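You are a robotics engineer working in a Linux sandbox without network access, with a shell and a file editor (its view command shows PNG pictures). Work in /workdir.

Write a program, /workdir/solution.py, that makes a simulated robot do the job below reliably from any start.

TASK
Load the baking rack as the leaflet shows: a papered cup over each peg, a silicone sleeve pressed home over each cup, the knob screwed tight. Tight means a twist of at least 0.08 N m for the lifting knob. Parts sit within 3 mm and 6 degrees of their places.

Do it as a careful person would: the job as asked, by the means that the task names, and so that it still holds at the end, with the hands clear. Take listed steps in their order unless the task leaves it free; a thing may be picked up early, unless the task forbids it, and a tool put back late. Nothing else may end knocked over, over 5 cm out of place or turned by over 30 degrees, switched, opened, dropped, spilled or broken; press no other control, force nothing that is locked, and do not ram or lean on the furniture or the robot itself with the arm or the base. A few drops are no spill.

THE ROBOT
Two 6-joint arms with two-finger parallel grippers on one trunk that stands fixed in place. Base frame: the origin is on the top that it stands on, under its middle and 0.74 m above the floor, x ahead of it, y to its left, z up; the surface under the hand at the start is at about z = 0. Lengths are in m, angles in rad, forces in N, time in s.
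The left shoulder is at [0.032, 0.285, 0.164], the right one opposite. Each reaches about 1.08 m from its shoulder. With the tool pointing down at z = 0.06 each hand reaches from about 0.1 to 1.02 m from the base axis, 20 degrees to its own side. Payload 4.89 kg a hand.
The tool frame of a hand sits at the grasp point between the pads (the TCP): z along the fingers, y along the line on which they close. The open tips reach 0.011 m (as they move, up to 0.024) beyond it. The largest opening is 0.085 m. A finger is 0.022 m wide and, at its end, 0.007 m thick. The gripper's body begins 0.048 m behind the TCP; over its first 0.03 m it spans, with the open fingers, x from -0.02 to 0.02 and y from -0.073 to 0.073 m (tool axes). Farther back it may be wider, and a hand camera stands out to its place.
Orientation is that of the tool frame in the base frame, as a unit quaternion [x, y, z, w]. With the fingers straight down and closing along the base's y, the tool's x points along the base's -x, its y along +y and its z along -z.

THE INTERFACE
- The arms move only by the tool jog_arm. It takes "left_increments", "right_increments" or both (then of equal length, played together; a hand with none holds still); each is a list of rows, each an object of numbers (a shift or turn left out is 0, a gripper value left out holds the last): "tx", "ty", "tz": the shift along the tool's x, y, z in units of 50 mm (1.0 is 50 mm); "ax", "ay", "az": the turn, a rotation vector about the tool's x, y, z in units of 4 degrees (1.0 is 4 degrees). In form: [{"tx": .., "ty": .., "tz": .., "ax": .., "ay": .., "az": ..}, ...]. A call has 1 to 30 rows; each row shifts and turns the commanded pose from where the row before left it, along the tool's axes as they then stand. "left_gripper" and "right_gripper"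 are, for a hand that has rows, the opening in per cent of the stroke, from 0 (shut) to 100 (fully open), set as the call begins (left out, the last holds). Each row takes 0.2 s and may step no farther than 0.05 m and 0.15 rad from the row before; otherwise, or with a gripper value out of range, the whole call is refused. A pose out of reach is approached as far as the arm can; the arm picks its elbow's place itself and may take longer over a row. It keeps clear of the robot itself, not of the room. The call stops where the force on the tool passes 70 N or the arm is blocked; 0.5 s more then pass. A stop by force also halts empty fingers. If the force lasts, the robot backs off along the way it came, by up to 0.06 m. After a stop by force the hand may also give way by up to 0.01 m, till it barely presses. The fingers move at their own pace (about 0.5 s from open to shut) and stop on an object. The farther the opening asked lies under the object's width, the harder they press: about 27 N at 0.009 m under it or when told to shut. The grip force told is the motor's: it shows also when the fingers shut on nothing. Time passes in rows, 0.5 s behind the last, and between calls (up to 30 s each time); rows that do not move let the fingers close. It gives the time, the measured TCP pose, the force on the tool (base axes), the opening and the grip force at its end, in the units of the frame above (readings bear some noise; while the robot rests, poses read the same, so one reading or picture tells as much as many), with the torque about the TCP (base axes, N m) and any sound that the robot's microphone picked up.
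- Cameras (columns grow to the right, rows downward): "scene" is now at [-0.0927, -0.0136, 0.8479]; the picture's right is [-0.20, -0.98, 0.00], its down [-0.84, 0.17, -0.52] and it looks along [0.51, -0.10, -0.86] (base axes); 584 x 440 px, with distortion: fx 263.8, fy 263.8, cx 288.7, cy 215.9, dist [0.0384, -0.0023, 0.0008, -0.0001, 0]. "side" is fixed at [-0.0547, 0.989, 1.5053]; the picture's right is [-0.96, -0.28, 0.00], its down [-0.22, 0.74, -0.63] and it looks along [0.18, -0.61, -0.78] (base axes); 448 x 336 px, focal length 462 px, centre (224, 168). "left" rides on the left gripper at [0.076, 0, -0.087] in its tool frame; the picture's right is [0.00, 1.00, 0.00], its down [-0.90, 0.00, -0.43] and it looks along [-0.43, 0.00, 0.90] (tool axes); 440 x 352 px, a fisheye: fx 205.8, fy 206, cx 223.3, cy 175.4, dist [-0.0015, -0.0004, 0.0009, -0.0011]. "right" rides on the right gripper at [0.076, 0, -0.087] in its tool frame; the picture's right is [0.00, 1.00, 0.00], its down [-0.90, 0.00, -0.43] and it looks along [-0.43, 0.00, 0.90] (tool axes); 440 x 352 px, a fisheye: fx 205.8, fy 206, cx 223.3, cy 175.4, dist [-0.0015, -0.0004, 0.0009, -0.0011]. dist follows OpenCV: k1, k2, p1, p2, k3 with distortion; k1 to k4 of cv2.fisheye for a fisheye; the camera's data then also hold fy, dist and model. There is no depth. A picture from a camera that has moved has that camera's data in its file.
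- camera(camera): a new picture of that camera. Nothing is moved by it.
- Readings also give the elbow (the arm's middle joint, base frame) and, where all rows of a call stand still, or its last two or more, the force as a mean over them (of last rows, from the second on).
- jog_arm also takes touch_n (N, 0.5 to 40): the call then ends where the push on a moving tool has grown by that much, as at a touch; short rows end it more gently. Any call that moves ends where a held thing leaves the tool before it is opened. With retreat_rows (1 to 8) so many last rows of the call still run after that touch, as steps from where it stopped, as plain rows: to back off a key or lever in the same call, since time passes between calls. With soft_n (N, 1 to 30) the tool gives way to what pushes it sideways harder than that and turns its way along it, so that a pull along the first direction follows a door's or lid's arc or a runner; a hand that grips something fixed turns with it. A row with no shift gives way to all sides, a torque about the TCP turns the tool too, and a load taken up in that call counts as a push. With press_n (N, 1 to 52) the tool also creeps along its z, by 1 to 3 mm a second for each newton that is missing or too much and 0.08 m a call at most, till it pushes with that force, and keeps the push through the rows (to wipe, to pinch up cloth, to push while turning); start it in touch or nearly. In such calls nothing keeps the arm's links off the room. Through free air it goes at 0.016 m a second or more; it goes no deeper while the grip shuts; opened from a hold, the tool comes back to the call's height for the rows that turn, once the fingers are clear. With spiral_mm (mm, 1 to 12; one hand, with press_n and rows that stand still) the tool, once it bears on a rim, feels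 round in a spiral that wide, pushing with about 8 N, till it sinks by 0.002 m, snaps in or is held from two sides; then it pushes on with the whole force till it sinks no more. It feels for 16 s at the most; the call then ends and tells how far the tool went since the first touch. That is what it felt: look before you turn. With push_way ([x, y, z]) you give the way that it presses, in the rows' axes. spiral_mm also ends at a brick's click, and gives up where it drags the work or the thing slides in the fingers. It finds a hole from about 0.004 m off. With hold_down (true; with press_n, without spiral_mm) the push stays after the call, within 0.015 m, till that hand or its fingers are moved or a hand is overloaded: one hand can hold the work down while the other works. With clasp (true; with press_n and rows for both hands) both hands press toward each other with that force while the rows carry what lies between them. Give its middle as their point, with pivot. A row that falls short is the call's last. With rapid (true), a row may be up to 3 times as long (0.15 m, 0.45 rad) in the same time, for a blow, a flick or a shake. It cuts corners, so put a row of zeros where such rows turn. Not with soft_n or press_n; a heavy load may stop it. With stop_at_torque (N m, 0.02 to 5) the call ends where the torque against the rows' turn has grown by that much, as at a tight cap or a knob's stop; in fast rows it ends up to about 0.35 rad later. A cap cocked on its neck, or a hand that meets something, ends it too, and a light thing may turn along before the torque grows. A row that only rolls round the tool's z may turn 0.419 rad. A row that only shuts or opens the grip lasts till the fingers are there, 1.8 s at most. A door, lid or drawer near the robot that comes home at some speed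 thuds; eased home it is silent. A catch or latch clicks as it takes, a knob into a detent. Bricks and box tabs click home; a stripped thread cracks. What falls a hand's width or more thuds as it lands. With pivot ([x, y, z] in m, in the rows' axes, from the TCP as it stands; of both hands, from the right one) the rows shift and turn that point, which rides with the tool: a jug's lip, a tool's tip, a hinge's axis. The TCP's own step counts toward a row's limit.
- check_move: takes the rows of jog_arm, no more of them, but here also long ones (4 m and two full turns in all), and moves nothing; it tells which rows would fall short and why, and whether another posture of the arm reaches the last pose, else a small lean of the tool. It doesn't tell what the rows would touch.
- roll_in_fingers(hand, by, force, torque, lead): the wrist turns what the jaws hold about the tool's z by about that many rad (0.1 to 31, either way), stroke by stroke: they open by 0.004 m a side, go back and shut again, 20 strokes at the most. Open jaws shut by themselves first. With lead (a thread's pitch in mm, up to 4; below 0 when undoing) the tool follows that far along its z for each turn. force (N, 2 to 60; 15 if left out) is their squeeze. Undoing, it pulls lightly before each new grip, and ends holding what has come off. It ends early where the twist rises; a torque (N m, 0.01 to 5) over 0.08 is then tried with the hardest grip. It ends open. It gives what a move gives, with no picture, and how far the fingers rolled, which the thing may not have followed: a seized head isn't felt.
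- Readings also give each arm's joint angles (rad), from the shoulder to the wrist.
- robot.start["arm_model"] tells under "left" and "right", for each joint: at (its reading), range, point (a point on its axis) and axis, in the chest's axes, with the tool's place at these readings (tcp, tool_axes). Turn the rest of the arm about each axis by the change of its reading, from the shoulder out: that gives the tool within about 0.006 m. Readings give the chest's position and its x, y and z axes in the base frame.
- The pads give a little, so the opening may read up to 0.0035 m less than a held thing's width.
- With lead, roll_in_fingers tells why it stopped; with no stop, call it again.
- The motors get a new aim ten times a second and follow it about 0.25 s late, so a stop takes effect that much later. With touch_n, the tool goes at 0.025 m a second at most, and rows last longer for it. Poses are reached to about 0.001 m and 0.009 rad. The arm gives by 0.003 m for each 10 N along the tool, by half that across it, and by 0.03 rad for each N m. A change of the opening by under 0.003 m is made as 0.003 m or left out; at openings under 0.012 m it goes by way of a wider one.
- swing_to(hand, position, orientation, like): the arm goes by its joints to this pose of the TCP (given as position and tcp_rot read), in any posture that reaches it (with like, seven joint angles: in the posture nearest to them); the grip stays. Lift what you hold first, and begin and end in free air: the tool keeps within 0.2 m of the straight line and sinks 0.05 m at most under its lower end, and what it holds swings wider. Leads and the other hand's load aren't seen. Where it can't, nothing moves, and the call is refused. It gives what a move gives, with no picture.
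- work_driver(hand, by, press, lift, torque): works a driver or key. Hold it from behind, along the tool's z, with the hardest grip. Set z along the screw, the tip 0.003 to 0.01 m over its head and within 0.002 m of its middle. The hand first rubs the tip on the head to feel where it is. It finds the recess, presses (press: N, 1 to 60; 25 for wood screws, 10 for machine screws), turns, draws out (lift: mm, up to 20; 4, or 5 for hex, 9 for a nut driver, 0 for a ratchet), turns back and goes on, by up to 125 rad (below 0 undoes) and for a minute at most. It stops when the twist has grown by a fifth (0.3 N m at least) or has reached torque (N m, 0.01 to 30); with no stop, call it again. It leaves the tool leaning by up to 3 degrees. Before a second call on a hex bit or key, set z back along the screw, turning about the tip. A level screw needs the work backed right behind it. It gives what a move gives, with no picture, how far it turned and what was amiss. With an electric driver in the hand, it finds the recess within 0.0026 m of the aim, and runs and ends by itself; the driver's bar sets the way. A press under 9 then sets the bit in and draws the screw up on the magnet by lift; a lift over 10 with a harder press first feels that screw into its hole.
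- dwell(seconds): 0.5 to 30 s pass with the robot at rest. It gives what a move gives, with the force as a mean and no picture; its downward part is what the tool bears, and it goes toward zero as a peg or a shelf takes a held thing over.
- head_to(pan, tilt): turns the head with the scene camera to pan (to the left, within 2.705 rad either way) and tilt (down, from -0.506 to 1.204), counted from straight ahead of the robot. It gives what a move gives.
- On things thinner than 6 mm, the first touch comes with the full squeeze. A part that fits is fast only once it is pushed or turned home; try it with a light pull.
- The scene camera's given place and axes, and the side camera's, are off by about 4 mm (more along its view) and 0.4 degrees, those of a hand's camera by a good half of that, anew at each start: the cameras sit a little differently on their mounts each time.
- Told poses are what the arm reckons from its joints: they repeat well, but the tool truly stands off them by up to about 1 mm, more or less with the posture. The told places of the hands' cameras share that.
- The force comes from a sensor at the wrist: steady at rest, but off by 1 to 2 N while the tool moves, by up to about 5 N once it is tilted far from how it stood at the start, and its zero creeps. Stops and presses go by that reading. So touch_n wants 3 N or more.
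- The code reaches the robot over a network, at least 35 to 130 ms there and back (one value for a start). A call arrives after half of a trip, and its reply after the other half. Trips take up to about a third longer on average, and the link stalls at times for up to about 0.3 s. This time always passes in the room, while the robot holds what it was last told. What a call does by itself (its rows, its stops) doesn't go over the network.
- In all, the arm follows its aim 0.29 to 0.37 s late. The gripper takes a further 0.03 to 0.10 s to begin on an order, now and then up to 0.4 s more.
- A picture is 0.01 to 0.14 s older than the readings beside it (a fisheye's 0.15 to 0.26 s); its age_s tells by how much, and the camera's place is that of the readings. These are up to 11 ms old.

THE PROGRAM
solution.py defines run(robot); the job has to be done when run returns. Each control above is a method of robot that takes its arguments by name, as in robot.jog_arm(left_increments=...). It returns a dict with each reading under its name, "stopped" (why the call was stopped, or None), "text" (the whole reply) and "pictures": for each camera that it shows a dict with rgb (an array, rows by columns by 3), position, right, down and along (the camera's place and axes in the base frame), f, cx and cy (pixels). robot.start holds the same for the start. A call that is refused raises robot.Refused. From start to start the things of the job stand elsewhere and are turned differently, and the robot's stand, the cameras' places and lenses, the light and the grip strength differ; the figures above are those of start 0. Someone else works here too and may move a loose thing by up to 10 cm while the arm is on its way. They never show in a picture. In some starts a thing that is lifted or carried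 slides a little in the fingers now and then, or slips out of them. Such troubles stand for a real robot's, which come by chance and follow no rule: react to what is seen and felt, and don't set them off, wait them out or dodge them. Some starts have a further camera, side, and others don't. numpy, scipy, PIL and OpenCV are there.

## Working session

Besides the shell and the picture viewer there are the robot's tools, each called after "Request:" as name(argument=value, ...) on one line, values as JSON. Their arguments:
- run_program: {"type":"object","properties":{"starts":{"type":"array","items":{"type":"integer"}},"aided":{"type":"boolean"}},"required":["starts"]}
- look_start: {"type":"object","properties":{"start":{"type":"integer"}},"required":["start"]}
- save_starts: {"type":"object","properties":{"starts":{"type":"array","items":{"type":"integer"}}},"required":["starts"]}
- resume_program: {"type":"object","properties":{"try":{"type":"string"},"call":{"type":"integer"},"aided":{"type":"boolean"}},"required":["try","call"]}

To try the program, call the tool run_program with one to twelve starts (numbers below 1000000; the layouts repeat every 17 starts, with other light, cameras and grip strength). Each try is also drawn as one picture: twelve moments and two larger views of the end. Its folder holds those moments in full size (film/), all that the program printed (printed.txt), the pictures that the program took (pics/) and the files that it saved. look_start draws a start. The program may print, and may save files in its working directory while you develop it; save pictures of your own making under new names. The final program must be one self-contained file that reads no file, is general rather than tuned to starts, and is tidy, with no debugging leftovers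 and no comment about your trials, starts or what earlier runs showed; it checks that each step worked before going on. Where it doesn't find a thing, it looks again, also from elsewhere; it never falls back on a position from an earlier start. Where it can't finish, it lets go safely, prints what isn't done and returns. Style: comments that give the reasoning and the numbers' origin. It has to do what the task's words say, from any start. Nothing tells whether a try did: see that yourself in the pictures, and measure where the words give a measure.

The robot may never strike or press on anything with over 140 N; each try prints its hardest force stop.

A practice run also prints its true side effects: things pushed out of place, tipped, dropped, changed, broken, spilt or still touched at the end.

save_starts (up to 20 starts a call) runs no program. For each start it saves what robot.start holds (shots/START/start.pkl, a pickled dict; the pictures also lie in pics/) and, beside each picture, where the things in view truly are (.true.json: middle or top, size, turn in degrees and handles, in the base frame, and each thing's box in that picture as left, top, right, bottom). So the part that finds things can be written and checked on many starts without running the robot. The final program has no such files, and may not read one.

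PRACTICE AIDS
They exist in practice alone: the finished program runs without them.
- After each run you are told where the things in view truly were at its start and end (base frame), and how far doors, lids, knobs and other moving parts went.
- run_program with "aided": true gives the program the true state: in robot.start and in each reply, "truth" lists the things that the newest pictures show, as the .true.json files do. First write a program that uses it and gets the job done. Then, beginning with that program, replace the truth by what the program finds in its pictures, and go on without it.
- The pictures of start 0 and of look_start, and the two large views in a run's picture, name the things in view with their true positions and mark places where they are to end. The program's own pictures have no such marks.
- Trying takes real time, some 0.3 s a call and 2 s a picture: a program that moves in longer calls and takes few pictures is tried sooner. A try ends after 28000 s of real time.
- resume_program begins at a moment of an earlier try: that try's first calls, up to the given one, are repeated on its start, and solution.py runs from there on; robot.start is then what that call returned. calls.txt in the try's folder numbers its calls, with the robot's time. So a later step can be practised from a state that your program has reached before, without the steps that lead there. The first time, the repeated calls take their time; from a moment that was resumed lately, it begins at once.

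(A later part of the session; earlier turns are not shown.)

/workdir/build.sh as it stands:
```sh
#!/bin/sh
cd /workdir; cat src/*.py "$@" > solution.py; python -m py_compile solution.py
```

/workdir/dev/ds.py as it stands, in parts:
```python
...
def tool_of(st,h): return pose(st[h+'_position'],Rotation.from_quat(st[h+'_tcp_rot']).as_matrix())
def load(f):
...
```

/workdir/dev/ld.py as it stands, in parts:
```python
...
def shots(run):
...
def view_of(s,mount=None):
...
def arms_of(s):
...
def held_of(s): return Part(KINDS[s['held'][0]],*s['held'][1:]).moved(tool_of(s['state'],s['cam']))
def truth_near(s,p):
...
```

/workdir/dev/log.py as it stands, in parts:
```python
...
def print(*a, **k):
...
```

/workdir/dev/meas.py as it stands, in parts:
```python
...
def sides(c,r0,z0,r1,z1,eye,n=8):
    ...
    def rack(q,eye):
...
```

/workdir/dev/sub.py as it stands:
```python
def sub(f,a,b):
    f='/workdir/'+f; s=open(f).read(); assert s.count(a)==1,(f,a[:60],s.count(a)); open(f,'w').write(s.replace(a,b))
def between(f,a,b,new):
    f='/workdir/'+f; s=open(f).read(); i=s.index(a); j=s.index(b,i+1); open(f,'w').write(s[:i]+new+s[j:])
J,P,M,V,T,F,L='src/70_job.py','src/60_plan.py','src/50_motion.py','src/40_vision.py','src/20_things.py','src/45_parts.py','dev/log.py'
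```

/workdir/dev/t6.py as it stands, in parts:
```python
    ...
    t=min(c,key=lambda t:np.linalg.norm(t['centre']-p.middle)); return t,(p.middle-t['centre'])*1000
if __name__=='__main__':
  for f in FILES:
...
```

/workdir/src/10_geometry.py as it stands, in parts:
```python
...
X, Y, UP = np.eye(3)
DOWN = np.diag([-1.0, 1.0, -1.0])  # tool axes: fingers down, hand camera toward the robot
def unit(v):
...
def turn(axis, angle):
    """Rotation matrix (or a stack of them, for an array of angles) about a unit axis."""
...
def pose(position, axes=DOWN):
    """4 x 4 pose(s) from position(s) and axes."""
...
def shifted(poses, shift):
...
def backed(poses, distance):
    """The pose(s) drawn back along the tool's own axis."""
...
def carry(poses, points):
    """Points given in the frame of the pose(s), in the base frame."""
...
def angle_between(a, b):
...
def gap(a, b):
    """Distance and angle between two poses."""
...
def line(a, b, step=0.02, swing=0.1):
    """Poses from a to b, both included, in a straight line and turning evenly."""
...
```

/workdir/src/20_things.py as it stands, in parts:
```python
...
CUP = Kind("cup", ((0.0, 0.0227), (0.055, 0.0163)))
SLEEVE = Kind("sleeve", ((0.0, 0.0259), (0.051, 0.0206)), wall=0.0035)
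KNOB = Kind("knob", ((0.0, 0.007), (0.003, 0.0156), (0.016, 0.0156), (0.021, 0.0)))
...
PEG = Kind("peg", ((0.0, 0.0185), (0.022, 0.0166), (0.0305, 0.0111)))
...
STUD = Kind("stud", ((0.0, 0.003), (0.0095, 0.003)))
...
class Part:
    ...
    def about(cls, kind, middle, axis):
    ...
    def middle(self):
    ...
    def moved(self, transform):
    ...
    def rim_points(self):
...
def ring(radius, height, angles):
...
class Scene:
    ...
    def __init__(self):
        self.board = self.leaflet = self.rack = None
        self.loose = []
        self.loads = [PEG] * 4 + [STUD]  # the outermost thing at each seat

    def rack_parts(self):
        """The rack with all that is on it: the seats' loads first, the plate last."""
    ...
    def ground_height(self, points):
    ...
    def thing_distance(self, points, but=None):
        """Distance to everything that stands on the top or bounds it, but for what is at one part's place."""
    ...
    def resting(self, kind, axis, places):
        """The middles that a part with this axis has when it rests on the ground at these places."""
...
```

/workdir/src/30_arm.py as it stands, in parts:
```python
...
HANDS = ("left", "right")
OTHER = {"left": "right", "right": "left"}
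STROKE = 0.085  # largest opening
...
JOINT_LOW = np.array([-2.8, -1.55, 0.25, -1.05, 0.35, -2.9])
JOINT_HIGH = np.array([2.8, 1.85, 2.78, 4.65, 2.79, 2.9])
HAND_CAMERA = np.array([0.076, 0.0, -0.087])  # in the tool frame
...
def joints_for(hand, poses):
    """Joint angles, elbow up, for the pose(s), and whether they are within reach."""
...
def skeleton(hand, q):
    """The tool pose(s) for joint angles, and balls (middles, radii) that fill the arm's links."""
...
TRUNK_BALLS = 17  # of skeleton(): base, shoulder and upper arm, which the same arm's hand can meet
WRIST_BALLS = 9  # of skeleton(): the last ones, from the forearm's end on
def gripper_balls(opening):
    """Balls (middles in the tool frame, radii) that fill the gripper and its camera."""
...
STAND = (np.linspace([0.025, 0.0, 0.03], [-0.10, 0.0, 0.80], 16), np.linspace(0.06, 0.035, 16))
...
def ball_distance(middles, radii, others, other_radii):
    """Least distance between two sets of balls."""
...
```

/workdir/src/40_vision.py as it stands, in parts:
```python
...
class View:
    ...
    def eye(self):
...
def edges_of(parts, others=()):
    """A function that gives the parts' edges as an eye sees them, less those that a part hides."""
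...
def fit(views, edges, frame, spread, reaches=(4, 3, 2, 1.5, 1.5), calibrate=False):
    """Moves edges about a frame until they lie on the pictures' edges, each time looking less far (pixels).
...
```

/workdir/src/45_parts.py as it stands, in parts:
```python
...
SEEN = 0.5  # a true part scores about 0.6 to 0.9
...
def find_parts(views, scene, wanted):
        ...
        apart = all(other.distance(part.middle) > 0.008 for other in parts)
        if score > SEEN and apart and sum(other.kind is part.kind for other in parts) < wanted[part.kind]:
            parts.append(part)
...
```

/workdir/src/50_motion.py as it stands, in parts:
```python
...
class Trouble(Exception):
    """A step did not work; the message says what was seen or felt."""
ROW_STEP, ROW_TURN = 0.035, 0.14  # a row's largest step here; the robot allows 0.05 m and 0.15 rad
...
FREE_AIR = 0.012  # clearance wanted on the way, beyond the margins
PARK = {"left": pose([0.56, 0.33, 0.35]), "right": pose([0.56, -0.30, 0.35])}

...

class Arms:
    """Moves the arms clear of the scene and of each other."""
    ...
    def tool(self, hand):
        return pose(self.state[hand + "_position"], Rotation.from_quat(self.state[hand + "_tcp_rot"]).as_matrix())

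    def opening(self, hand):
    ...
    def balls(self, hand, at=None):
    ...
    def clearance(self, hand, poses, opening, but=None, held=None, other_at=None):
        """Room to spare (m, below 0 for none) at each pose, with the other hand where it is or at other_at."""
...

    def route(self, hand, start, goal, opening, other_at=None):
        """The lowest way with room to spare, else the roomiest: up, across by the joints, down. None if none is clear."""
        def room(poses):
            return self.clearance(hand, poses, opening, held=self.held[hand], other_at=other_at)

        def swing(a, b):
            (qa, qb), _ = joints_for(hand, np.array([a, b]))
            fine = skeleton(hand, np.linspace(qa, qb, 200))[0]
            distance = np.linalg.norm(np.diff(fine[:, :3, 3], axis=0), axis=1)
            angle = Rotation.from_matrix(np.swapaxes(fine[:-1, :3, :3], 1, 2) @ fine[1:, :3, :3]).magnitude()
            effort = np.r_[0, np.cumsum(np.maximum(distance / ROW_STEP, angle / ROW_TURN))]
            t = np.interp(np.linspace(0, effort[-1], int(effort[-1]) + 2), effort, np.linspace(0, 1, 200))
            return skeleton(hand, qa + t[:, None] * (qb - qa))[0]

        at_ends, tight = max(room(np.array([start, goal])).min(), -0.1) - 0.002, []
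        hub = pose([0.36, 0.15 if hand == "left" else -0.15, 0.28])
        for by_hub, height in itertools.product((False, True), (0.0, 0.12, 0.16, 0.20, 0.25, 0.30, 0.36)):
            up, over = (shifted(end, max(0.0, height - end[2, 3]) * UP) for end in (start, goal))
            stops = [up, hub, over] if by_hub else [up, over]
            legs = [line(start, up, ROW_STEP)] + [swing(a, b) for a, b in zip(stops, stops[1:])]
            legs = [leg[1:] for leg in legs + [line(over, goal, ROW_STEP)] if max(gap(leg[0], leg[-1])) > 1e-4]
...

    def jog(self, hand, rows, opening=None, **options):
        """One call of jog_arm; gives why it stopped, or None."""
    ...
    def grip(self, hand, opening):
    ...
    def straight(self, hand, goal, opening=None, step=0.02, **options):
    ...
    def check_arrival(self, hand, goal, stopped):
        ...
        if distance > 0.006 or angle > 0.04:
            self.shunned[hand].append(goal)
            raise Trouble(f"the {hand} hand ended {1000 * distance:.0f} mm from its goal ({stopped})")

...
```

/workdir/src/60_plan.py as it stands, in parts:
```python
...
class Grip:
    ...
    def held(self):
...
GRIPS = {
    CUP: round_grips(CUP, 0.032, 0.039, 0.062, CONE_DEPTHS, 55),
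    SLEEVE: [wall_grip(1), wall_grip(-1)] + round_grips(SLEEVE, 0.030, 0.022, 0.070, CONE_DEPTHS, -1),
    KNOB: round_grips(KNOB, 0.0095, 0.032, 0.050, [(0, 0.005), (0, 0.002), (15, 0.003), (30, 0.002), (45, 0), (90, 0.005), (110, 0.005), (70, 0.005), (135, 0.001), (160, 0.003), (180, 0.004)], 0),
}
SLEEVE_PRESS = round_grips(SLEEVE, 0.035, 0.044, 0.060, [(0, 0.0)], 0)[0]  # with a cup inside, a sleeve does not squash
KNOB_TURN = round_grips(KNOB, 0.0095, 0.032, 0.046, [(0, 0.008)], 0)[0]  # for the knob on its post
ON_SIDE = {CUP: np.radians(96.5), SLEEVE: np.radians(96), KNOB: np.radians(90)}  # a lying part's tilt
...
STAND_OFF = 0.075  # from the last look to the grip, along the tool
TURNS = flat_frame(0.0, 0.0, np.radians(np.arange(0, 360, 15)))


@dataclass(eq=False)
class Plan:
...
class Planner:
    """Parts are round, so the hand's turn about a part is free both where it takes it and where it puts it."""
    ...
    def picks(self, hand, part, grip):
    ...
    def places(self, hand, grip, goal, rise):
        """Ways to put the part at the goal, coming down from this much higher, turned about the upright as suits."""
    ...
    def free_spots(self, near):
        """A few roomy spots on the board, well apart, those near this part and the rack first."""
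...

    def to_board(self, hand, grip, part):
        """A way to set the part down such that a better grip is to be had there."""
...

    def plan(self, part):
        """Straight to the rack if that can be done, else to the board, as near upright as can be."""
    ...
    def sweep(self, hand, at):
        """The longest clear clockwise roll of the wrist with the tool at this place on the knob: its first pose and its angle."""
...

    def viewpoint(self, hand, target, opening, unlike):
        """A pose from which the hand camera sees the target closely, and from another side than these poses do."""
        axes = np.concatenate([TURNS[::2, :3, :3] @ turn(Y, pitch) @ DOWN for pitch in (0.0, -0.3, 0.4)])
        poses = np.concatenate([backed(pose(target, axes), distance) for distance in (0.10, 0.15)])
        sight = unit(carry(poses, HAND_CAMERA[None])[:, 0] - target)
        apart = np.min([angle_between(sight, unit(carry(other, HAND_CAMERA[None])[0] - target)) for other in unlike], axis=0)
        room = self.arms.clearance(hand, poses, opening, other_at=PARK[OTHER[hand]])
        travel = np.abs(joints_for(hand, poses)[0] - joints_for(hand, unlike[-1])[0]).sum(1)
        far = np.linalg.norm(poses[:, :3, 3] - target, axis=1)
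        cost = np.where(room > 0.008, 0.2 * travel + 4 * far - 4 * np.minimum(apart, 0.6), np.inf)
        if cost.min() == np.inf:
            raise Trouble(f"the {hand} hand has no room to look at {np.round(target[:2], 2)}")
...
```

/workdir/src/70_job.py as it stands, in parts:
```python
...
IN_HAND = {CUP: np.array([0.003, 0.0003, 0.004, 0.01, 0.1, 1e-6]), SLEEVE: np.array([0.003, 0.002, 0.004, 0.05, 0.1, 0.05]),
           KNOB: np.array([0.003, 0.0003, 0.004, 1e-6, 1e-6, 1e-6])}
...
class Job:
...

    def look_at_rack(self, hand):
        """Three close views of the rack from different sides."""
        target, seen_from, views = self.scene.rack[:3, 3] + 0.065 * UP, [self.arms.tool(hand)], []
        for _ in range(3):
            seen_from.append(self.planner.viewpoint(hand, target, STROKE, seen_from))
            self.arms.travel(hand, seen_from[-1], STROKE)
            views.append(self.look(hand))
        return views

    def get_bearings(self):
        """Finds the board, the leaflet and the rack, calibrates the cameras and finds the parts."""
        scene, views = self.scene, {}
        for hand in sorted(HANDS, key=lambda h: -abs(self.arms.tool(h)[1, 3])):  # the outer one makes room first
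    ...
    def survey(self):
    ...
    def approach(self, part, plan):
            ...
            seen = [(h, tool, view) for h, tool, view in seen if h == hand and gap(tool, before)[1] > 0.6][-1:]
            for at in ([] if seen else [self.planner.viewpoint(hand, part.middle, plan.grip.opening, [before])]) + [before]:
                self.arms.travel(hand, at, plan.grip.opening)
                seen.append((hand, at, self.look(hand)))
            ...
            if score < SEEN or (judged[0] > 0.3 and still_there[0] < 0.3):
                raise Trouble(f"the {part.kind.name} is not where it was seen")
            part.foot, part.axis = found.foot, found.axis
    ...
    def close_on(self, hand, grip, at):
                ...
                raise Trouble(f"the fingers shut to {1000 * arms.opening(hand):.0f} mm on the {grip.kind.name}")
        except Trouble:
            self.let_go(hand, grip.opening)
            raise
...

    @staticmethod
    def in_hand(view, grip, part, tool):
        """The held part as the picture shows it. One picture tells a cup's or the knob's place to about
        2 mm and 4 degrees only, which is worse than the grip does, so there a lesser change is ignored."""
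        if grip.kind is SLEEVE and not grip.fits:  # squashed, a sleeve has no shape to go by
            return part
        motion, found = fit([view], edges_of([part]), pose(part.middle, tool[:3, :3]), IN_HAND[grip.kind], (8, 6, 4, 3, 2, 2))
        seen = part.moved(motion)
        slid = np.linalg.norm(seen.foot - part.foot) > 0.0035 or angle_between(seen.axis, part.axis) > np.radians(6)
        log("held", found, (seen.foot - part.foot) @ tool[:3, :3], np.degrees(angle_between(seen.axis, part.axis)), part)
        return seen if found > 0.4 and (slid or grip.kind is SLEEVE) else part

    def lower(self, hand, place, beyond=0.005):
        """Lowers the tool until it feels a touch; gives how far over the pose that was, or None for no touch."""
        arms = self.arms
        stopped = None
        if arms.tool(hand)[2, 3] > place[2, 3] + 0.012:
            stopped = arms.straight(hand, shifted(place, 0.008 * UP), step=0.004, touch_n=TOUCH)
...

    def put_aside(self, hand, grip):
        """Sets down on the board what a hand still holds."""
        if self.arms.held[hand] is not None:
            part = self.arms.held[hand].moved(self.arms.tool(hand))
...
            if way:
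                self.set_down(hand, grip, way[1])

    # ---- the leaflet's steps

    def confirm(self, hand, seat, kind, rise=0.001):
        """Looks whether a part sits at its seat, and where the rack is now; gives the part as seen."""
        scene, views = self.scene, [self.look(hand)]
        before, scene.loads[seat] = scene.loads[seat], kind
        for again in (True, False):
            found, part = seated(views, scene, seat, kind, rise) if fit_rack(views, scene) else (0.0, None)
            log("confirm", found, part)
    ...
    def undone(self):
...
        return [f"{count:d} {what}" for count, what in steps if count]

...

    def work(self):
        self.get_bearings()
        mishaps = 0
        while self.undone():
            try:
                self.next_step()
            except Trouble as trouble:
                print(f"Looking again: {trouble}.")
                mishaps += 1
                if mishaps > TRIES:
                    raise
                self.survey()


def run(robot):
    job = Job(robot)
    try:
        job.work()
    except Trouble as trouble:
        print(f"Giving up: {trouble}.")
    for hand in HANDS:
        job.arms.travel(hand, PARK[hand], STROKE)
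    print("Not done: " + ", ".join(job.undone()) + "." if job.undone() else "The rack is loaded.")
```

View /workdir/v/a.png

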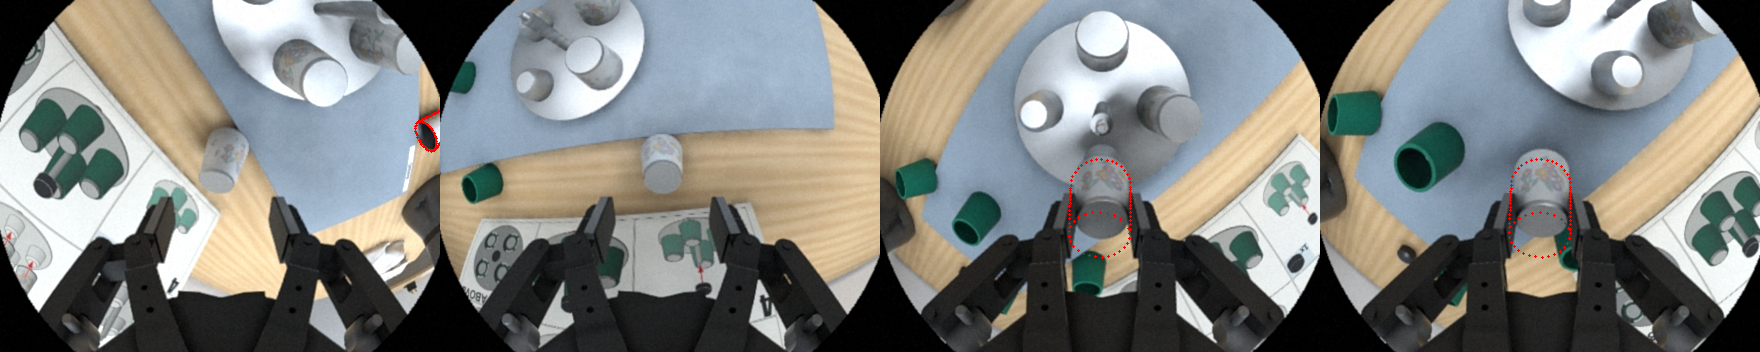

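```bash
cd /workdir && python - <<'E'
exec(open('/workdir/dev/sub.py').read())
between(M,'    def route(self','    def jog(','''    def route(self, hand, start, goal, opening, other_at=None):
        """The lowest way with room to spare, else the roomiest; None if none is clear."""
        def room(poses):
            return self.clearance(hand, poses, opening, held=self.held[hand], other_at=other_at).min()

        at_ends, tight = max(room(np.array([start, goal])), -0.1) - 0.002, []
        for count, stops in enumerate(ways(hand, start, goal)):
            legs = [line(start, stops[0], ROW_STEP), *(swing(hand, a, b) for a, b in zip(stops, stops[1:])), line(stops[-1], goal, ROW_STEP)]
            legs = [leg[1:] for leg in legs if max(gap(leg[0], leg[-1])) > 1e-4]
            path = np.concatenate([start[None]] + (legs or [goal[None]]))
            least = room(path)
            if least >= min(FREE_AIR, at_ends):
                return path
            if least >= min(0.0, at_ends):
                tight.append((least, path))
            if tight and count >= 2 * len(CRUISE_HEIGHTS):
                break
        return max(tight, key=lambda way: way[0])[1] if tight else None

''')
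sub(M,'''class Arms:''','''def swing(hand, a, b):
    """Poses from a to b, a row apart, with the joints turning evenly."""
    (qa, qb), _ = joints_for(hand, np.array([a, b]))
    fine = skeleton(hand, np.linspace(qa, qb, 200))[0]
    distance = np.linalg.norm(np.diff(fine[:, :3, 3], axis=0), axis=1)
    angle = Rotation.from_matrix(np.swapaxes(fine[:-1, :3, :3], 1, 2) @ fine[1:, :3, :3]).magnitude()
    effort = np.r_[0, np.cumsum(np.maximum(distance / ROW_STEP, angle / ROW_TURN))]
    t = np.interp(np.linspace(0, effort[-1], int(effort[-1]) + 2), effort, np.linspace(0, 1, 200))
    return skeleton(hand, qa + t[:, None] * (qb - qa))[0]


def ways(hand, start, goal):
    """The stops of ways up, across and down: direct ones, then by the middle of the top, then by chance postures."""
    def raised(end, height):
        return shifted(end, max(0.0, height - end[2, 3]) * UP)

    for between in ([], [pose([0.36, 0.15 if hand == "left" else -0.15, 0.28])]):
        for height in CRUISE_HEIGHTS:
            yield [raised(start, height), *between, raised(goal, height)]
    chance = np.random.default_rng(0)
    (qa, qb), _ = joints_for(hand, np.array([start, goal]))
    for _ in range(300):
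        q = np.clip(qa + chance.random() * (qb - qa) + chance.normal(0, 0.35, 6), JOINT_LOW + 0.01, JOINT_HIGH - 0.01)
        yield [raised(start, chance.uniform(0.05, 0.2)), skeleton(hand, q)[0], raised(goal, chance.uniform(0.05, 0.2))]


class Arms:''')
sub(M,'PARK = {','CRUISE_HEIGHTS = (0.0, 0.12, 0.16, 0.20, 0.25, 0.30, 0.36)  # low ones first: what slips should not fall far\nPARK = {')
sub(M,'''            self.shunned[hand].append(goal)
            raise Trouble(f"the {hand} hand ended''','''            log("short", hand, self.tool(hand)[:3].T, goal[:3, 3], self.opening(hand))
            self.shunned[hand].append(goal)
            raise Trouble(f"the {hand} hand ended''')

s=open(P).read(); i=s.index('    def viewpoint(')
s=s[:i]+'''    def viewpoint(self, hand, target, opening, unlike):
        """A pose from which the hand camera sees the target closely, and from another side than these poses do; or None."""
        poses = np.concatenate([backed(pose(target, VIEW_AXES), distance) for distance in (0.10, 0.15, 0.21)])
        sight = unit(carry(poses, HAND_CAMERA[None])[:, 0] - target)
        apart = np.min([angle_between(sight, unit(carry(other, HAND_CAMERA[None])[0] - target)) for other in unlike], axis=0)
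        room = self.arms.clearance(hand, poses, opening, other_at=PARK[OTHER[hand]])
        travel = np.abs(joints_for(hand, poses)[0] - joints_for(hand, unlike[-1])[0]).sum(1)
        far, lean = np.linalg.norm(poses[:, :3, 3] - target, axis=1), angle_between(poses[:, :3, 2], -UP)
        cost = np.where(room > 0.008, 0.2 * travel + 4 * far + lean**2 - 4 * np.minimum(apart, 0.6), np.inf)
        return poses[cost.argmin()] if cost.min() < np.inf else None
'''
open(P,'w').write(s)
sub(P,'''np.radians(np.arange(0, 360, 15)))
''','''np.radians(np.arange(0, 360, 15)))
VIEW_AXES = np.concatenate([TURNS[::2, :3, :3] @ turn(axis, lean) @ DOWN for axis, lean in
                            [(Y, 0.0), *itertools.product((X, Y), (-0.7, -0.35, 0.35, 0.7))]])
''')
between(P,'    def to_board(self','    def plan(','''    def to_board(self, hand, grip, part, any_spot=False):
        """A way to set the part down such that a better grip is to be had there."""
        tilt = grip.rest_tilt
        axis = np.array([np.copysign(np.sin(tilt), (DOWN @ grip.held.axis)[0]), 0.0, np.cos(tilt)])
        better = [g for g in GRIPS[part.kind] if (g.rest_tilt < tilt and tilt - g.pitch < np.radians(52) if tilt else g.fits and g.pitch < 0.2)]
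        loose, self.scene.loose = self.scene.loose, [other for other in self.scene.loose if other is not part]
        try:
            for spot in self.free_spots(part):
                goal = Part.about(part.kind, self.scene.resting(part.kind, axis, spot), axis)
                for cost, place in self.places(hand, grip, goal, 0.04)[:None if 0 < tilt < np.pi else 1]:
                    if any_spot or any(self.picks(hand, grip.held.moved(place), g) for g in better):
                        return cost, place, None
        finally:
            self.scene.loose = loose
        return None

''')
between(J,'    def look_at_rack(self','    def get_bearings','''    def look_at_rack(self, hand):
        """Three close views of the rack from different sides."""
        target, seen_from, views = self.scene.rack[:3, 3] + 0.065 * UP, [self.arms.tool(hand)], []
        for _ in range(3):
            at = self.planner.viewpoint(hand, target, STROKE, seen_from)
            if at is not None:
                self.arms.travel(hand, at, STROKE)
                seen_from.append(at)
            views.append(self.look(hand))
        return views

''')
sub(J,'''            for at in ([] if seen else [self.planner.viewpoint(hand, part.middle, plan.grip.opening, [before])]) + [before]:
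''','''            aside = None if seen else self.planner.viewpoint(hand, part.middle, plan.grip.opening, [before])
            for at in [before] if aside is None else [aside, before]:
''')
sub(J,'''                raise Trouble(f"the {part.kind.name} is not where it was seen")''','''                scene.empty.append(part)
                raise Trouble(f"the {part.kind.name} is not where it was seen")''')
sub(T,'''        self.loose = []
''','''        self.loose = []
        self.empty = []  # parts that a close look did not bear out
''')
sub(F,'''        if score > SEEN and apart and''','''        mirage = sum(other.kind is part.kind and other.distance(part.middle) < 0 for other in scene.empty) > 1
        if score > SEEN and apart and not mirage and''')
between(J,'    @staticmethod\n    def in_hand','    def lower(','''    @staticmethod
    def in_hand(view, grip, part, tool):
        """The held part as the picture shows it; it may have slid by 2 cm. One picture tells a cup's or the knob's
        place to about 2 mm and 4 degrees only, which is worse than the grip does, so there a lesser change is ignored."""
        if grip.kind is SLEEVE and not grip.fits:  # squashed, a sleeve has no shape to go by
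            return part
        fits = []
        for slide in (0.0, 0.007, -0.007, 0.014, 0.021):
            guess = part.moved(pose(-slide * UP, np.eye(3)))
            motion, found = fit([view], edges_of([guess]), pose(guess.middle, tool[:3, :3]), IN_HAND[grip.kind], (8, 6, 4, 3, 2, 2))
            fits.append((found - 0.1 * bool(slide), guess.moved(motion)))
        found, seen = max(fits, key=lambda result: result[0])
        slid = np.linalg.norm(seen.foot - part.foot) > 0.0035 or angle_between(seen.axis, part.axis) > np.radians(6)
        log("held", found, (seen.foot - part.foot) @ tool[:3, :3], np.degrees(angle_between(seen.axis, part.axis)), part)
        return seen if found > 0.4 and (slid or grip.kind is SLEEVE) else part

''')
between(J,'    def put_aside(self','    # ---- the leaflet','''    def put_aside(self, hand, grip):
        """Sets down what a hand still holds: on the board, or else on whatever is under it."""
        arms = self.arms
        if arms.held[hand] is None:
            return
        part = arms.held[hand].moved(arms.tool(hand))
        way = self.planner.to_board(hand, grip, part) or self.planner.to_board(hand, grip, part, any_spot=True)
        try:
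            if way:
                self.set_down(hand, grip, way[1])
        finally:
            if arms.held[hand] is not None:
                self.lower(hand, shifted(arms.tool(hand), -arms.held[hand].moved(arms.tool(hand)).middle[2] * UP))
                self.let_go(hand, grip.opening)

''')
between(J,'    def work(self','\0','') if False else None
s=open(J).read(); i=s.index('    def work(self')
s=s[:i]+'''    def work(self):
        """Does step after step; after any mishap it first looks where everything is now."""
        bearings, sure = False, True
        for _ in range(TRIES):
            try:
                if not bearings:
                    self.get_bearings()
                    bearings = True
                elif not sure:
                    self.survey()
                while self.undone():
                    self.next_step()
                return
            except (Trouble, self.robot.Refused) as trouble:
                print(f"Mishap: {trouble}.")
                sure = False

    def withdraw(self):
        for hand in (self.busy_hand(), OTHER[self.busy_hand()]):
            try:
                self.arms.travel(hand, PARK[hand], STROKE)
            except (Trouble, self.robot.Refused) as trouble:
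                print(f"Could not park: {trouble}.")


def run(robot):
    job = Job(robot)
    job.work()
    job.withdraw()
    print("Not done: " + "; ".join(job.undone()) + "." if job.undone() else "The rack is loaded.")
'''
s=s.replace('''        bearings, sure = False, True
''','''        look = self.get_bearings
''').replace('''                if not bearings:
                    self.get_bearings()
                    bearings = True
                elif not sure:
                    self.survey()
''','''                look()
                look = self.survey
''').replace('''                sure = False
''','')
s=s.replace('        except Trouble:\n','        except (Trouble, self.robot.Refused):\n')
s=s.replace('''        steps = [(self.scene.loads.count(PEG), "cups not on their pegs"), (self.home.count(False), "sleeves not pressed home"), (not self.tight, "knob not tight")]
        return [f"{count:d} {what}" for count, what in steps if count]''','''        cups, sleeves = self.scene.loads.count(PEG), self.home.count(False)
        steps = {f"{cups} of the cups not on a peg": cups, f"{sleeves} of the sleeves not pressed home": sleeves, "the knob not screwed tight": not self.tight}
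        return [step for step, left in steps.items() if left]''')
open(J,'w').write(s)
E
cat > dev/t16.py <<'E'
exec(open('/workdir/dev/ld.py').read()); exec(open('src/70_job.py').read())
s=shots('014_start28')[-1]; A=arms_of(s); t0=time.time(); p=A.route('left',A.tool('left'),PARK['left'],.085); print(p is not None and (len(p),A.clearance('left',p,.085).min()),time.time()-t0)
s=shots('014_start27')[-1]; A=arms_of(s); P=Planner(A,A.scene); p=[q for q in A.scene.loose if q.kind is SLEEVE][0]; pl=P.plan(p); print(pl.hand,np.degrees(pl.grip.pitch),P.viewpoint(pl.hand,p.middle,.07,[backed(pl.pick,STAND_OFF)]))
S=shots('014_start23'); s=S[54]; A=arms_of(s); t=A.tool('right')
for d in (.0,.02,.03,.039,.05,.075):
    q=joints_for('right',backed(t,-d))[0]; tool,arm,r=skeleton('right',q); g,gr=gripper_balls(.028); outer=np.vstack([arm[-WRIST_BALLS:],carry(tool,g)]); rr=np.r_[r[-WRIST_BALLS:],gr]
    D=np.linalg.norm(outer[:,None]-arm[None,:TRUNK_BALLS],axis=-1)-rr[:,None]-r[:TRUNK_BALLS]; print(d,q,D.min(),np.unravel_index(D.argmin(),D.shape))
def log(*a): 
    if a[0]=='held': global LG; LG=a
err=[]
for run in ['010']+[os.path.basename(d) for d in sorted(glob.glob('runs/01[24]_*'))] if (os:=__import__('os')) else 0:
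  S=shots(run)
  for k,s in enumerate(S):
    if not s['held'] or (k and S[k-1]['held']): continue
    p=held_of(s); t=truth_near(s,p); tool=tool_of(s['state'],s['cam'])
    if t is None or (p.kind is SLEEVE and s['state'][s['cam']+'_opening']>.012): continue
    v=view_of(s); q=Job.in_hand(v,GRIPS[p.kind][0],p,tool)
    e0,e1=((t['centre']-x.middle)@tool[:3,:3]*1000 for x in (p,q))
    if np.linalg.norm(e0)>3.5 or np.linalg.norm(e1)>3.5: print(run,k,p.kind.name,e0.round(1),e1.round(1),round(LG[1],2))
    err.append(np.linalg.norm(e1))
print(len(err),np.percentile(err,[50,90,100]))
E
python dev/t16.py
```

```text
(24, np.float64(0.017676701555586864)) 0.12342333793640137
right 29.999999999999993 [[ 1.     -0.     -0.      0.1168]
 [-0.     -0.7648 -0.6442 -0.1568]
 [ 0.      0.6442 -0.7648  0.102 ]
 [ 0.      0.      0.      1.    ]]
0.0 [ 0.1068 -0.9498  2.5563  1.5428  1.4895  2.4584] 0.03854611042124233 (np.int64(15), np.int64(7))
0.02 [ 0.118  -0.9431  2.6066  1.6007  1.4888  2.4696] 0.034923321449161465 (np.int64(15), np.int64(7))
0.03 [ 0.1236 -0.9374  2.6316  1.6318  1.4884  2.4752] 0.034423359364082404 (np.int64(15), np.int64(7))
0.039 [ 0.1287 -0.9307  2.6539  1.6612  1.4881  2.4803] 0.03440918076102589 (np.int64(14), np.int64(7))
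0.05 [ 0.1349 -0.9203  2.6811  1.6994  1.4877  2.4865] 0.033641041987341636 (np.int64(14), np.int64(7))
0.075 [ 0.1491 -0.8849  2.7424  1.7972  1.4868  2.5007] 0.0347171047438703 (np.int64(0), np.int64(3))
010 64 sleeve [-0.5 -0.1 -7.6] [ 0.9 -0.1  0.1] 0.82
012_start4 27 cup [-0.2 -0.1  1.6] [ 2.6 -0.2 -2.4] 0.92
012_start9 20 cup [-0.2  0.2  6.4] [ 2.1  0.1 -1.5] 0.77
014_start19 28 sleeve [ 0.4 -0.5 -0.7] [ 2.4 -1.2 -2.5] 0.75
014_start19 38 sleeve [-0.5  0.4 -7.6] [-1.2  0.1 -1.5] 0.85
014_start22 26 cup [ 0.4 -0.   5.7] [ 2.8 -0.2 -1.5] 0.74
014_start22 35 cup [-0.2 -0.3  1.5] [ 1.9 -0.4 -3.5] 0.88
014_start23 20 cup [-3.4 -0.4 19.4] [-0.8 -0.6  1.6] 0.52
014_start24 63 knob [-3.9 -0.4 -1.9] [-0.8 -0.6  1.7] 0.66
014_start30 22 cup [ 0.9 -0.1  1. ] [ 3.2 -0.1 -2.7] 0.74
014_start9 39 cup [0.8 0.5 5.2] [ 2.8  0.5 -2.6] 0.88
014_start9 61 sleeve [ 7.9  1.  -7.3] [-1.3 -0.9 -0.5] 0.66
165 [1.1255 2.4025 4.1946]
```

```bash
cd /workdir && python - <<'E'
exec(open('/workdir/dev/sub.py').read())
between(J,'    def lower(self','    def set_down(','''    def lower(self, hand, place, beyond=0.005):
        """Lowers the tool until it feels a touch; gives how far over the pose that was, or None for no touch."""
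        arms, lowest, stopped = self.arms, shifted(place, -beyond * UP), None
        if arms.tool(hand)[2, 3] > place[2, 3] + 0.012:
            stopped = arms.straight(hand, shifted(place, 0.008 * UP), step=0.004, touch_n=TOUCH)
        stopped = stopped or arms.straight(hand, lowest, step=0.0012, touch_n=TOUCH)
        log("lower", arms.tool(hand)[2, 3] - place[2, 3], bool(stopped), arms.state[hand + "_contact_force"])
        if stopped:
            return arms.tool(hand)[2, 3] - place[2, 3]
        arms.check_arrival(hand, lowest, None)
        return None

''')
E
cat > dev/mc.py <<'E'
exec(open('/workdir/dev/ld.py').read())
import os
if not os.path.exists('v/scenes.pkl'):
    out=[]
    for d in sorted(glob.glob('runs/01[024]_*')):
        S=shots(os.path.basename(d)); s=dict(S[10]); s.pop('pic'); out.append((os.path.basename(d),s))
    pickle.dump(out,open('v/scenes.pkl','wb'))
SC=pickle.load(open('v/scenes.pkl','rb'))
def case(seed):
    rng=np.random.default_rng(seed); name,s=SC[rng.integers(len(SC))]; s=dict(s,state=dict(s['state']))
    for h in HANDS: s['state'].update({h+'_position':PARK[h][:3,3],h+'_tcp_rot':[0,1,0,0],h+'_opening':.085})
    A=arms_of(s); sc=A.scene; P=Planner(A,sc); p=sc.loose[rng.integers(len(sc.loose))]; kind=p.kind
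    order=[CUP,SLEEVE,KNOB]; i=order.index(kind)
    same=[q for q in sc.loose if q.kind is kind and q is not p]; n=rng.integers(len(same)+1)
    sc.loose=[q for q in sc.loose if order.index(q.kind)>i]+same[:n]
    loads=[[PEG,CUP,SLEEVE][i]]*(n+1)+[[CUP,SLEEVE,SLEEVE][i]]*(3-n); sc.loads=[loads[k] for k in rng.permutation(4)]+[STUD]
    mode=rng.choice(['moved','side','inverted'],p=[.55,.35,.1])
    for _ in range(200):
        a=rng.uniform(0,7); r=rng.uniform(.03,.1) if mode=='moved' else rng.uniform(0,.09)
        axis={'moved':p.axis if p.tilt>1.4 else UP,'side':ring(np.sin(ON_SIDE[kind]),np.cos(ON_SIDE[kind]),rng.uniform(0,7)),'inverted':-UP}[mode]
        q=Part.about(kind,sc.resting(kind,axis,p.middle+ring(r,0.,a)),axis); pts=q.rim_points(); g=sc.ground_height(pts)
        rb=min(ball_distance(pts,np.zeros(len(pts)),*b) for b in (A.balls('left'),A.balls('right'),STAND))
        if g.min()==g.max() and sc.thing_distance(pts).min()>.004 and rb>.01: break
    else: return None
    sc.loose.append(q); return name,mode,A,P,q
def setpose(A,h,t,o): A.state.update({h+'_position':t[:3,3],h+'_tcp_rot':Rotation.from_matrix(t[:3,:3]).as_quat(),h+'_opening':o})
def solve(A,P,q):
    sc=A.scene; hist=[]
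    for step in range(6):
        pl=P.plan(q)
        if pl is None: return 'NOPLAN',hist
        h=pl.hand; hist.append(f"{h[0]}{np.degrees(pl.grip.pitch):.0f}"); before=backed(pl.pick,STAND_OFF); o=pl.grip.opening
        vp=P.viewpoint(h,q.middle,o,[before])
        for t in ([vp] if vp is not None else [])+[before]:
            if A.route(h,A.tool(h),t,max(o,A.opening(h))) is None: return 'NOROUTE-in',hist
            setpose(A,h,t,o)
        sc.loose.remove(q); A.held[h]=pl.grip.held; setpose(A,h,shifted(pl.pick,.04*UP),pl.grip.width)
        rise=.04 if pl.seat is None else sc.loads[pl.seat].height+.02
        if A.route(h,A.tool(h),shifted(pl.place,rise*UP),pl.grip.width) is None: return 'NOROUTE-carry',hist
        A.held[h]=None; q=pl.grip.held.moved(pl.place); setpose(A,h,backed(pl.place,STAND_OFF),o)
        if q.tilt<1e-3: q.axis=UP
        if pl.seat is None: sc.loose.append(q)
        else: sc.loads[pl.seat]=q.kind
        if A.route(h,A.tool(h),PARK[h],.085) is None: return 'NOROUTE-out',hist
        setpose(A,h,PARK[h],.085)
        if pl.seat is not None: return 'ok',hist
    return 'LOOP',hist
if __name__=='__main__':
  import collections; C=collections.Counter()
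  for seed in range(int(sys.argv[1]),int(sys.argv[2])):
    c=case(seed)
    if not c: continue
    name,mode,A,P,q=c; m=q.middle.copy(); ax=q.axis.copy(); r,hist=solve(A,P,q); C[str(mode),r]+=1
    if r!='ok': print(seed,name[4:],mode,q.kind.name,m[:2].round(3),ax.round(1),r,hist,'rack %.3f'%np.linalg.norm(m[:2]-A.scene.rack[:2,3]),flush=True)
  print(dict(C))
E
python dev/mc.py 0 1; (OMP_NUM_THREADS=1 timeout 550 python dev/mc.py 1 200 > v/mc1.txt &  OMP_NUM_THREADS=1 timeout 550 python dev/mc.py 200 400 > v/mc2.txt; wait); cat v/mc1.txt v/mc2.txt
```

```text
{('moved', 'ok'): 1}
45 start31 side sleeve [ 0.11 -0.29] [ 0.8 -0.6 -0.1] NOPLAN [] rack 0.350
74 start4 side cup [0.371 0.291] [ 0.7 -0.7 -0.1] NOPLAN [] rack 0.297
78 start28 side knob [ 0.107 -0.179] [-0.9  0.5  0. ] NOROUTE-in ['r45'] rack 0.199
120 start19 side cup [0.51  0.264] [-0.7  0.7 -0.1] NOPLAN [] rack 0.332
186 start0 side knob [ 0.195 -0.425] [-0.2  1.   0. ] NOPLAN [] rack 0.439
198 start20 side cup [0.336 0.379] [ 0.5  0.9 -0.1] NOPLAN [] rack 0.288
{('inverted', 'ok'): 27, ('moved', 'ok'): 102, ('side', 'ok'): 64, ('side', 'NOPLAN'): 5, ('side', 'NOROUTE-in'): 1}
249 start28 moved cup [0.497 0.083] [ 1.  -0.  -0.1] NOPLAN [] rack 0.272
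263 start30 side sleeve [ 0.14  -0.226] [-0.8  0.6 -0.1] NOROUTE-in ['r45'] rack 0.368
288 start4 side cup [0.396 0.263] [-0.1 -1.  -0.1] NOPLAN [] rack 0.276
{('moved', 'ok'): 106, ('side', 'ok'): 74, ('inverted', 'ok'): 17, ('moved', 'NOPLAN'): 1, ('side', 'NOROUTE-in'): 1, ('side', 'NOPLAN'): 1}
```

```bash
cd /workdir && cat > dev/mc2.py <<'E'
__name__='x'; exec(open('/workdir/dev/mc.py').read())
import collections; C=collections.Counter()
for seed in range(int(sys.argv[1]),int(sys.argv[2])):
    rng=np.random.default_rng(seed); name,s=SC[rng.integers(len(SC))]; s=dict(s,state=dict(s['state']))
    for h in HANDS: s['state'].update({h+'_position':PARK[h][:3,3],h+'_tcp_rot':[0,1,0,0],h+'_opening':.085})
    A=arms_of(s); sc=A.scene; P=Planner(A,sc); r0=sc.rack
    for _ in range(300):
        d=ring(rng.uniform(.03,.1),0.,rng.uniform(0,7)); sc.rack=shifted(r0,d)
        if abs(d[0])<.05 and all(np.linalg.norm((p.middle-sc.rack[:3,3])[:2])>.115 for p in sc.loose): break
    else: continue
    res=[]
    for kind in (CUP,SLEEVE,KNOB):
        for q in sorted([p for p in sc.loose if p.kind is kind],key=lambda part: np.linalg.norm(part.middle - sc.rack[:3, 3]) + part.tilt):
            before=list(sc.loads); r,hist=solve(A,P,q)
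            if r!='ok': res.append((kind.name,r,hist)); break
            seat=[k for k in range(5) if before[k] is not sc.loads[k]][0]
            if kind is not CUP:
                g=SLEEVE_PRESS if kind is SLEEVE else KNOB_TURN
                w=[(h,at) for h in HANDS for c,at in P.picks(h,sc.rack_parts()[seat],g)[:1]]
                if not w: res.append((kind.name,'NOPRESS'))
                if kind is KNOB:
                    for h,at in w:
                        try: sw=P.sweep(h,at)[1]
                        except Trouble: sw=0
                        if sw<4: res.append((h,'sweep',round(sw,1)))
        if res: break
    C[bool(res)]+=1
    if res: print(seed,name[4:],sc.rack[:2,3].round(3),res,flush=True)
print(C)
E
(OMP_NUM_THREADS=1 timeout 550 python dev/mc2.py 0 30 > v/mc1.txt &  OMP_NUM_THREADS=1 timeout 550 python dev/mc2.py 30 60 > v/mc2.txt; wait); cat v/mc1.txt v/mc2.txt; ./build.sh dev/log.py
```

```text
4 start28 [ 0.243 -0.081] [('cup', 'NOROUTE-out', ['l96', 'r55'])]
Counter({False: 29, True: 1})
Counter({False: 30})
```

```bash
cd /workdir && python - <<'E'
exec(open('/workdir/dev/sub.py').read())
between(M,'        at_ends, tight = max(','    def jog(','''        at_ends = max(room(np.array([start, goal])), -0.1) - 0.002
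        most, best = min(-PADDING, at_ends), None
        for count, stops in enumerate(ways(hand, start, goal)):
            legs = [line(start, stops[0], ROW_STEP), *(swing(hand, a, b) for a, b in zip(stops, stops[1:])), line(stops[-1], goal, ROW_STEP)]
            legs = [leg[1:] for leg in legs if max(gap(leg[0], leg[-1])) > 1e-4]
            path = np.concatenate([start[None]] + (legs or [goal[None]]))
            spare = room(path)
            if spare > most:
                most, best = spare, path
            if most >= min(FREE_AIR if count < 2 * len(CRUISE_HEIGHTS) else 0.0, at_ends) and best is not None:
                break
        return best

''')
sub(M,'CRUISE_HEIGHTS = ','PADDING = 0.005  # of the model round the arm; it is used up only where there is no other way\nCRUISE_HEIGHTS = ')
E
python dev/mc2.py 4 5; python dev/mc.py 78 79; python dev/mc.py 263 264; ./build.sh dev/log.py
```

```text
Counter({False: 1})
78 start28 side knob [ 0.107 -0.179] [-0.9  0.5  0. ] NOROUTE-in ['r45'] rack 0.199
{('side', 'NOROUTE-in'): 1}
263 start30 side sleeve [ 0.14  -0.226] [-0.8  0.6 -0.1] NOROUTE-in ['r45'] rack 0.368
{('side', 'NOROUTE-in'): 1}
```

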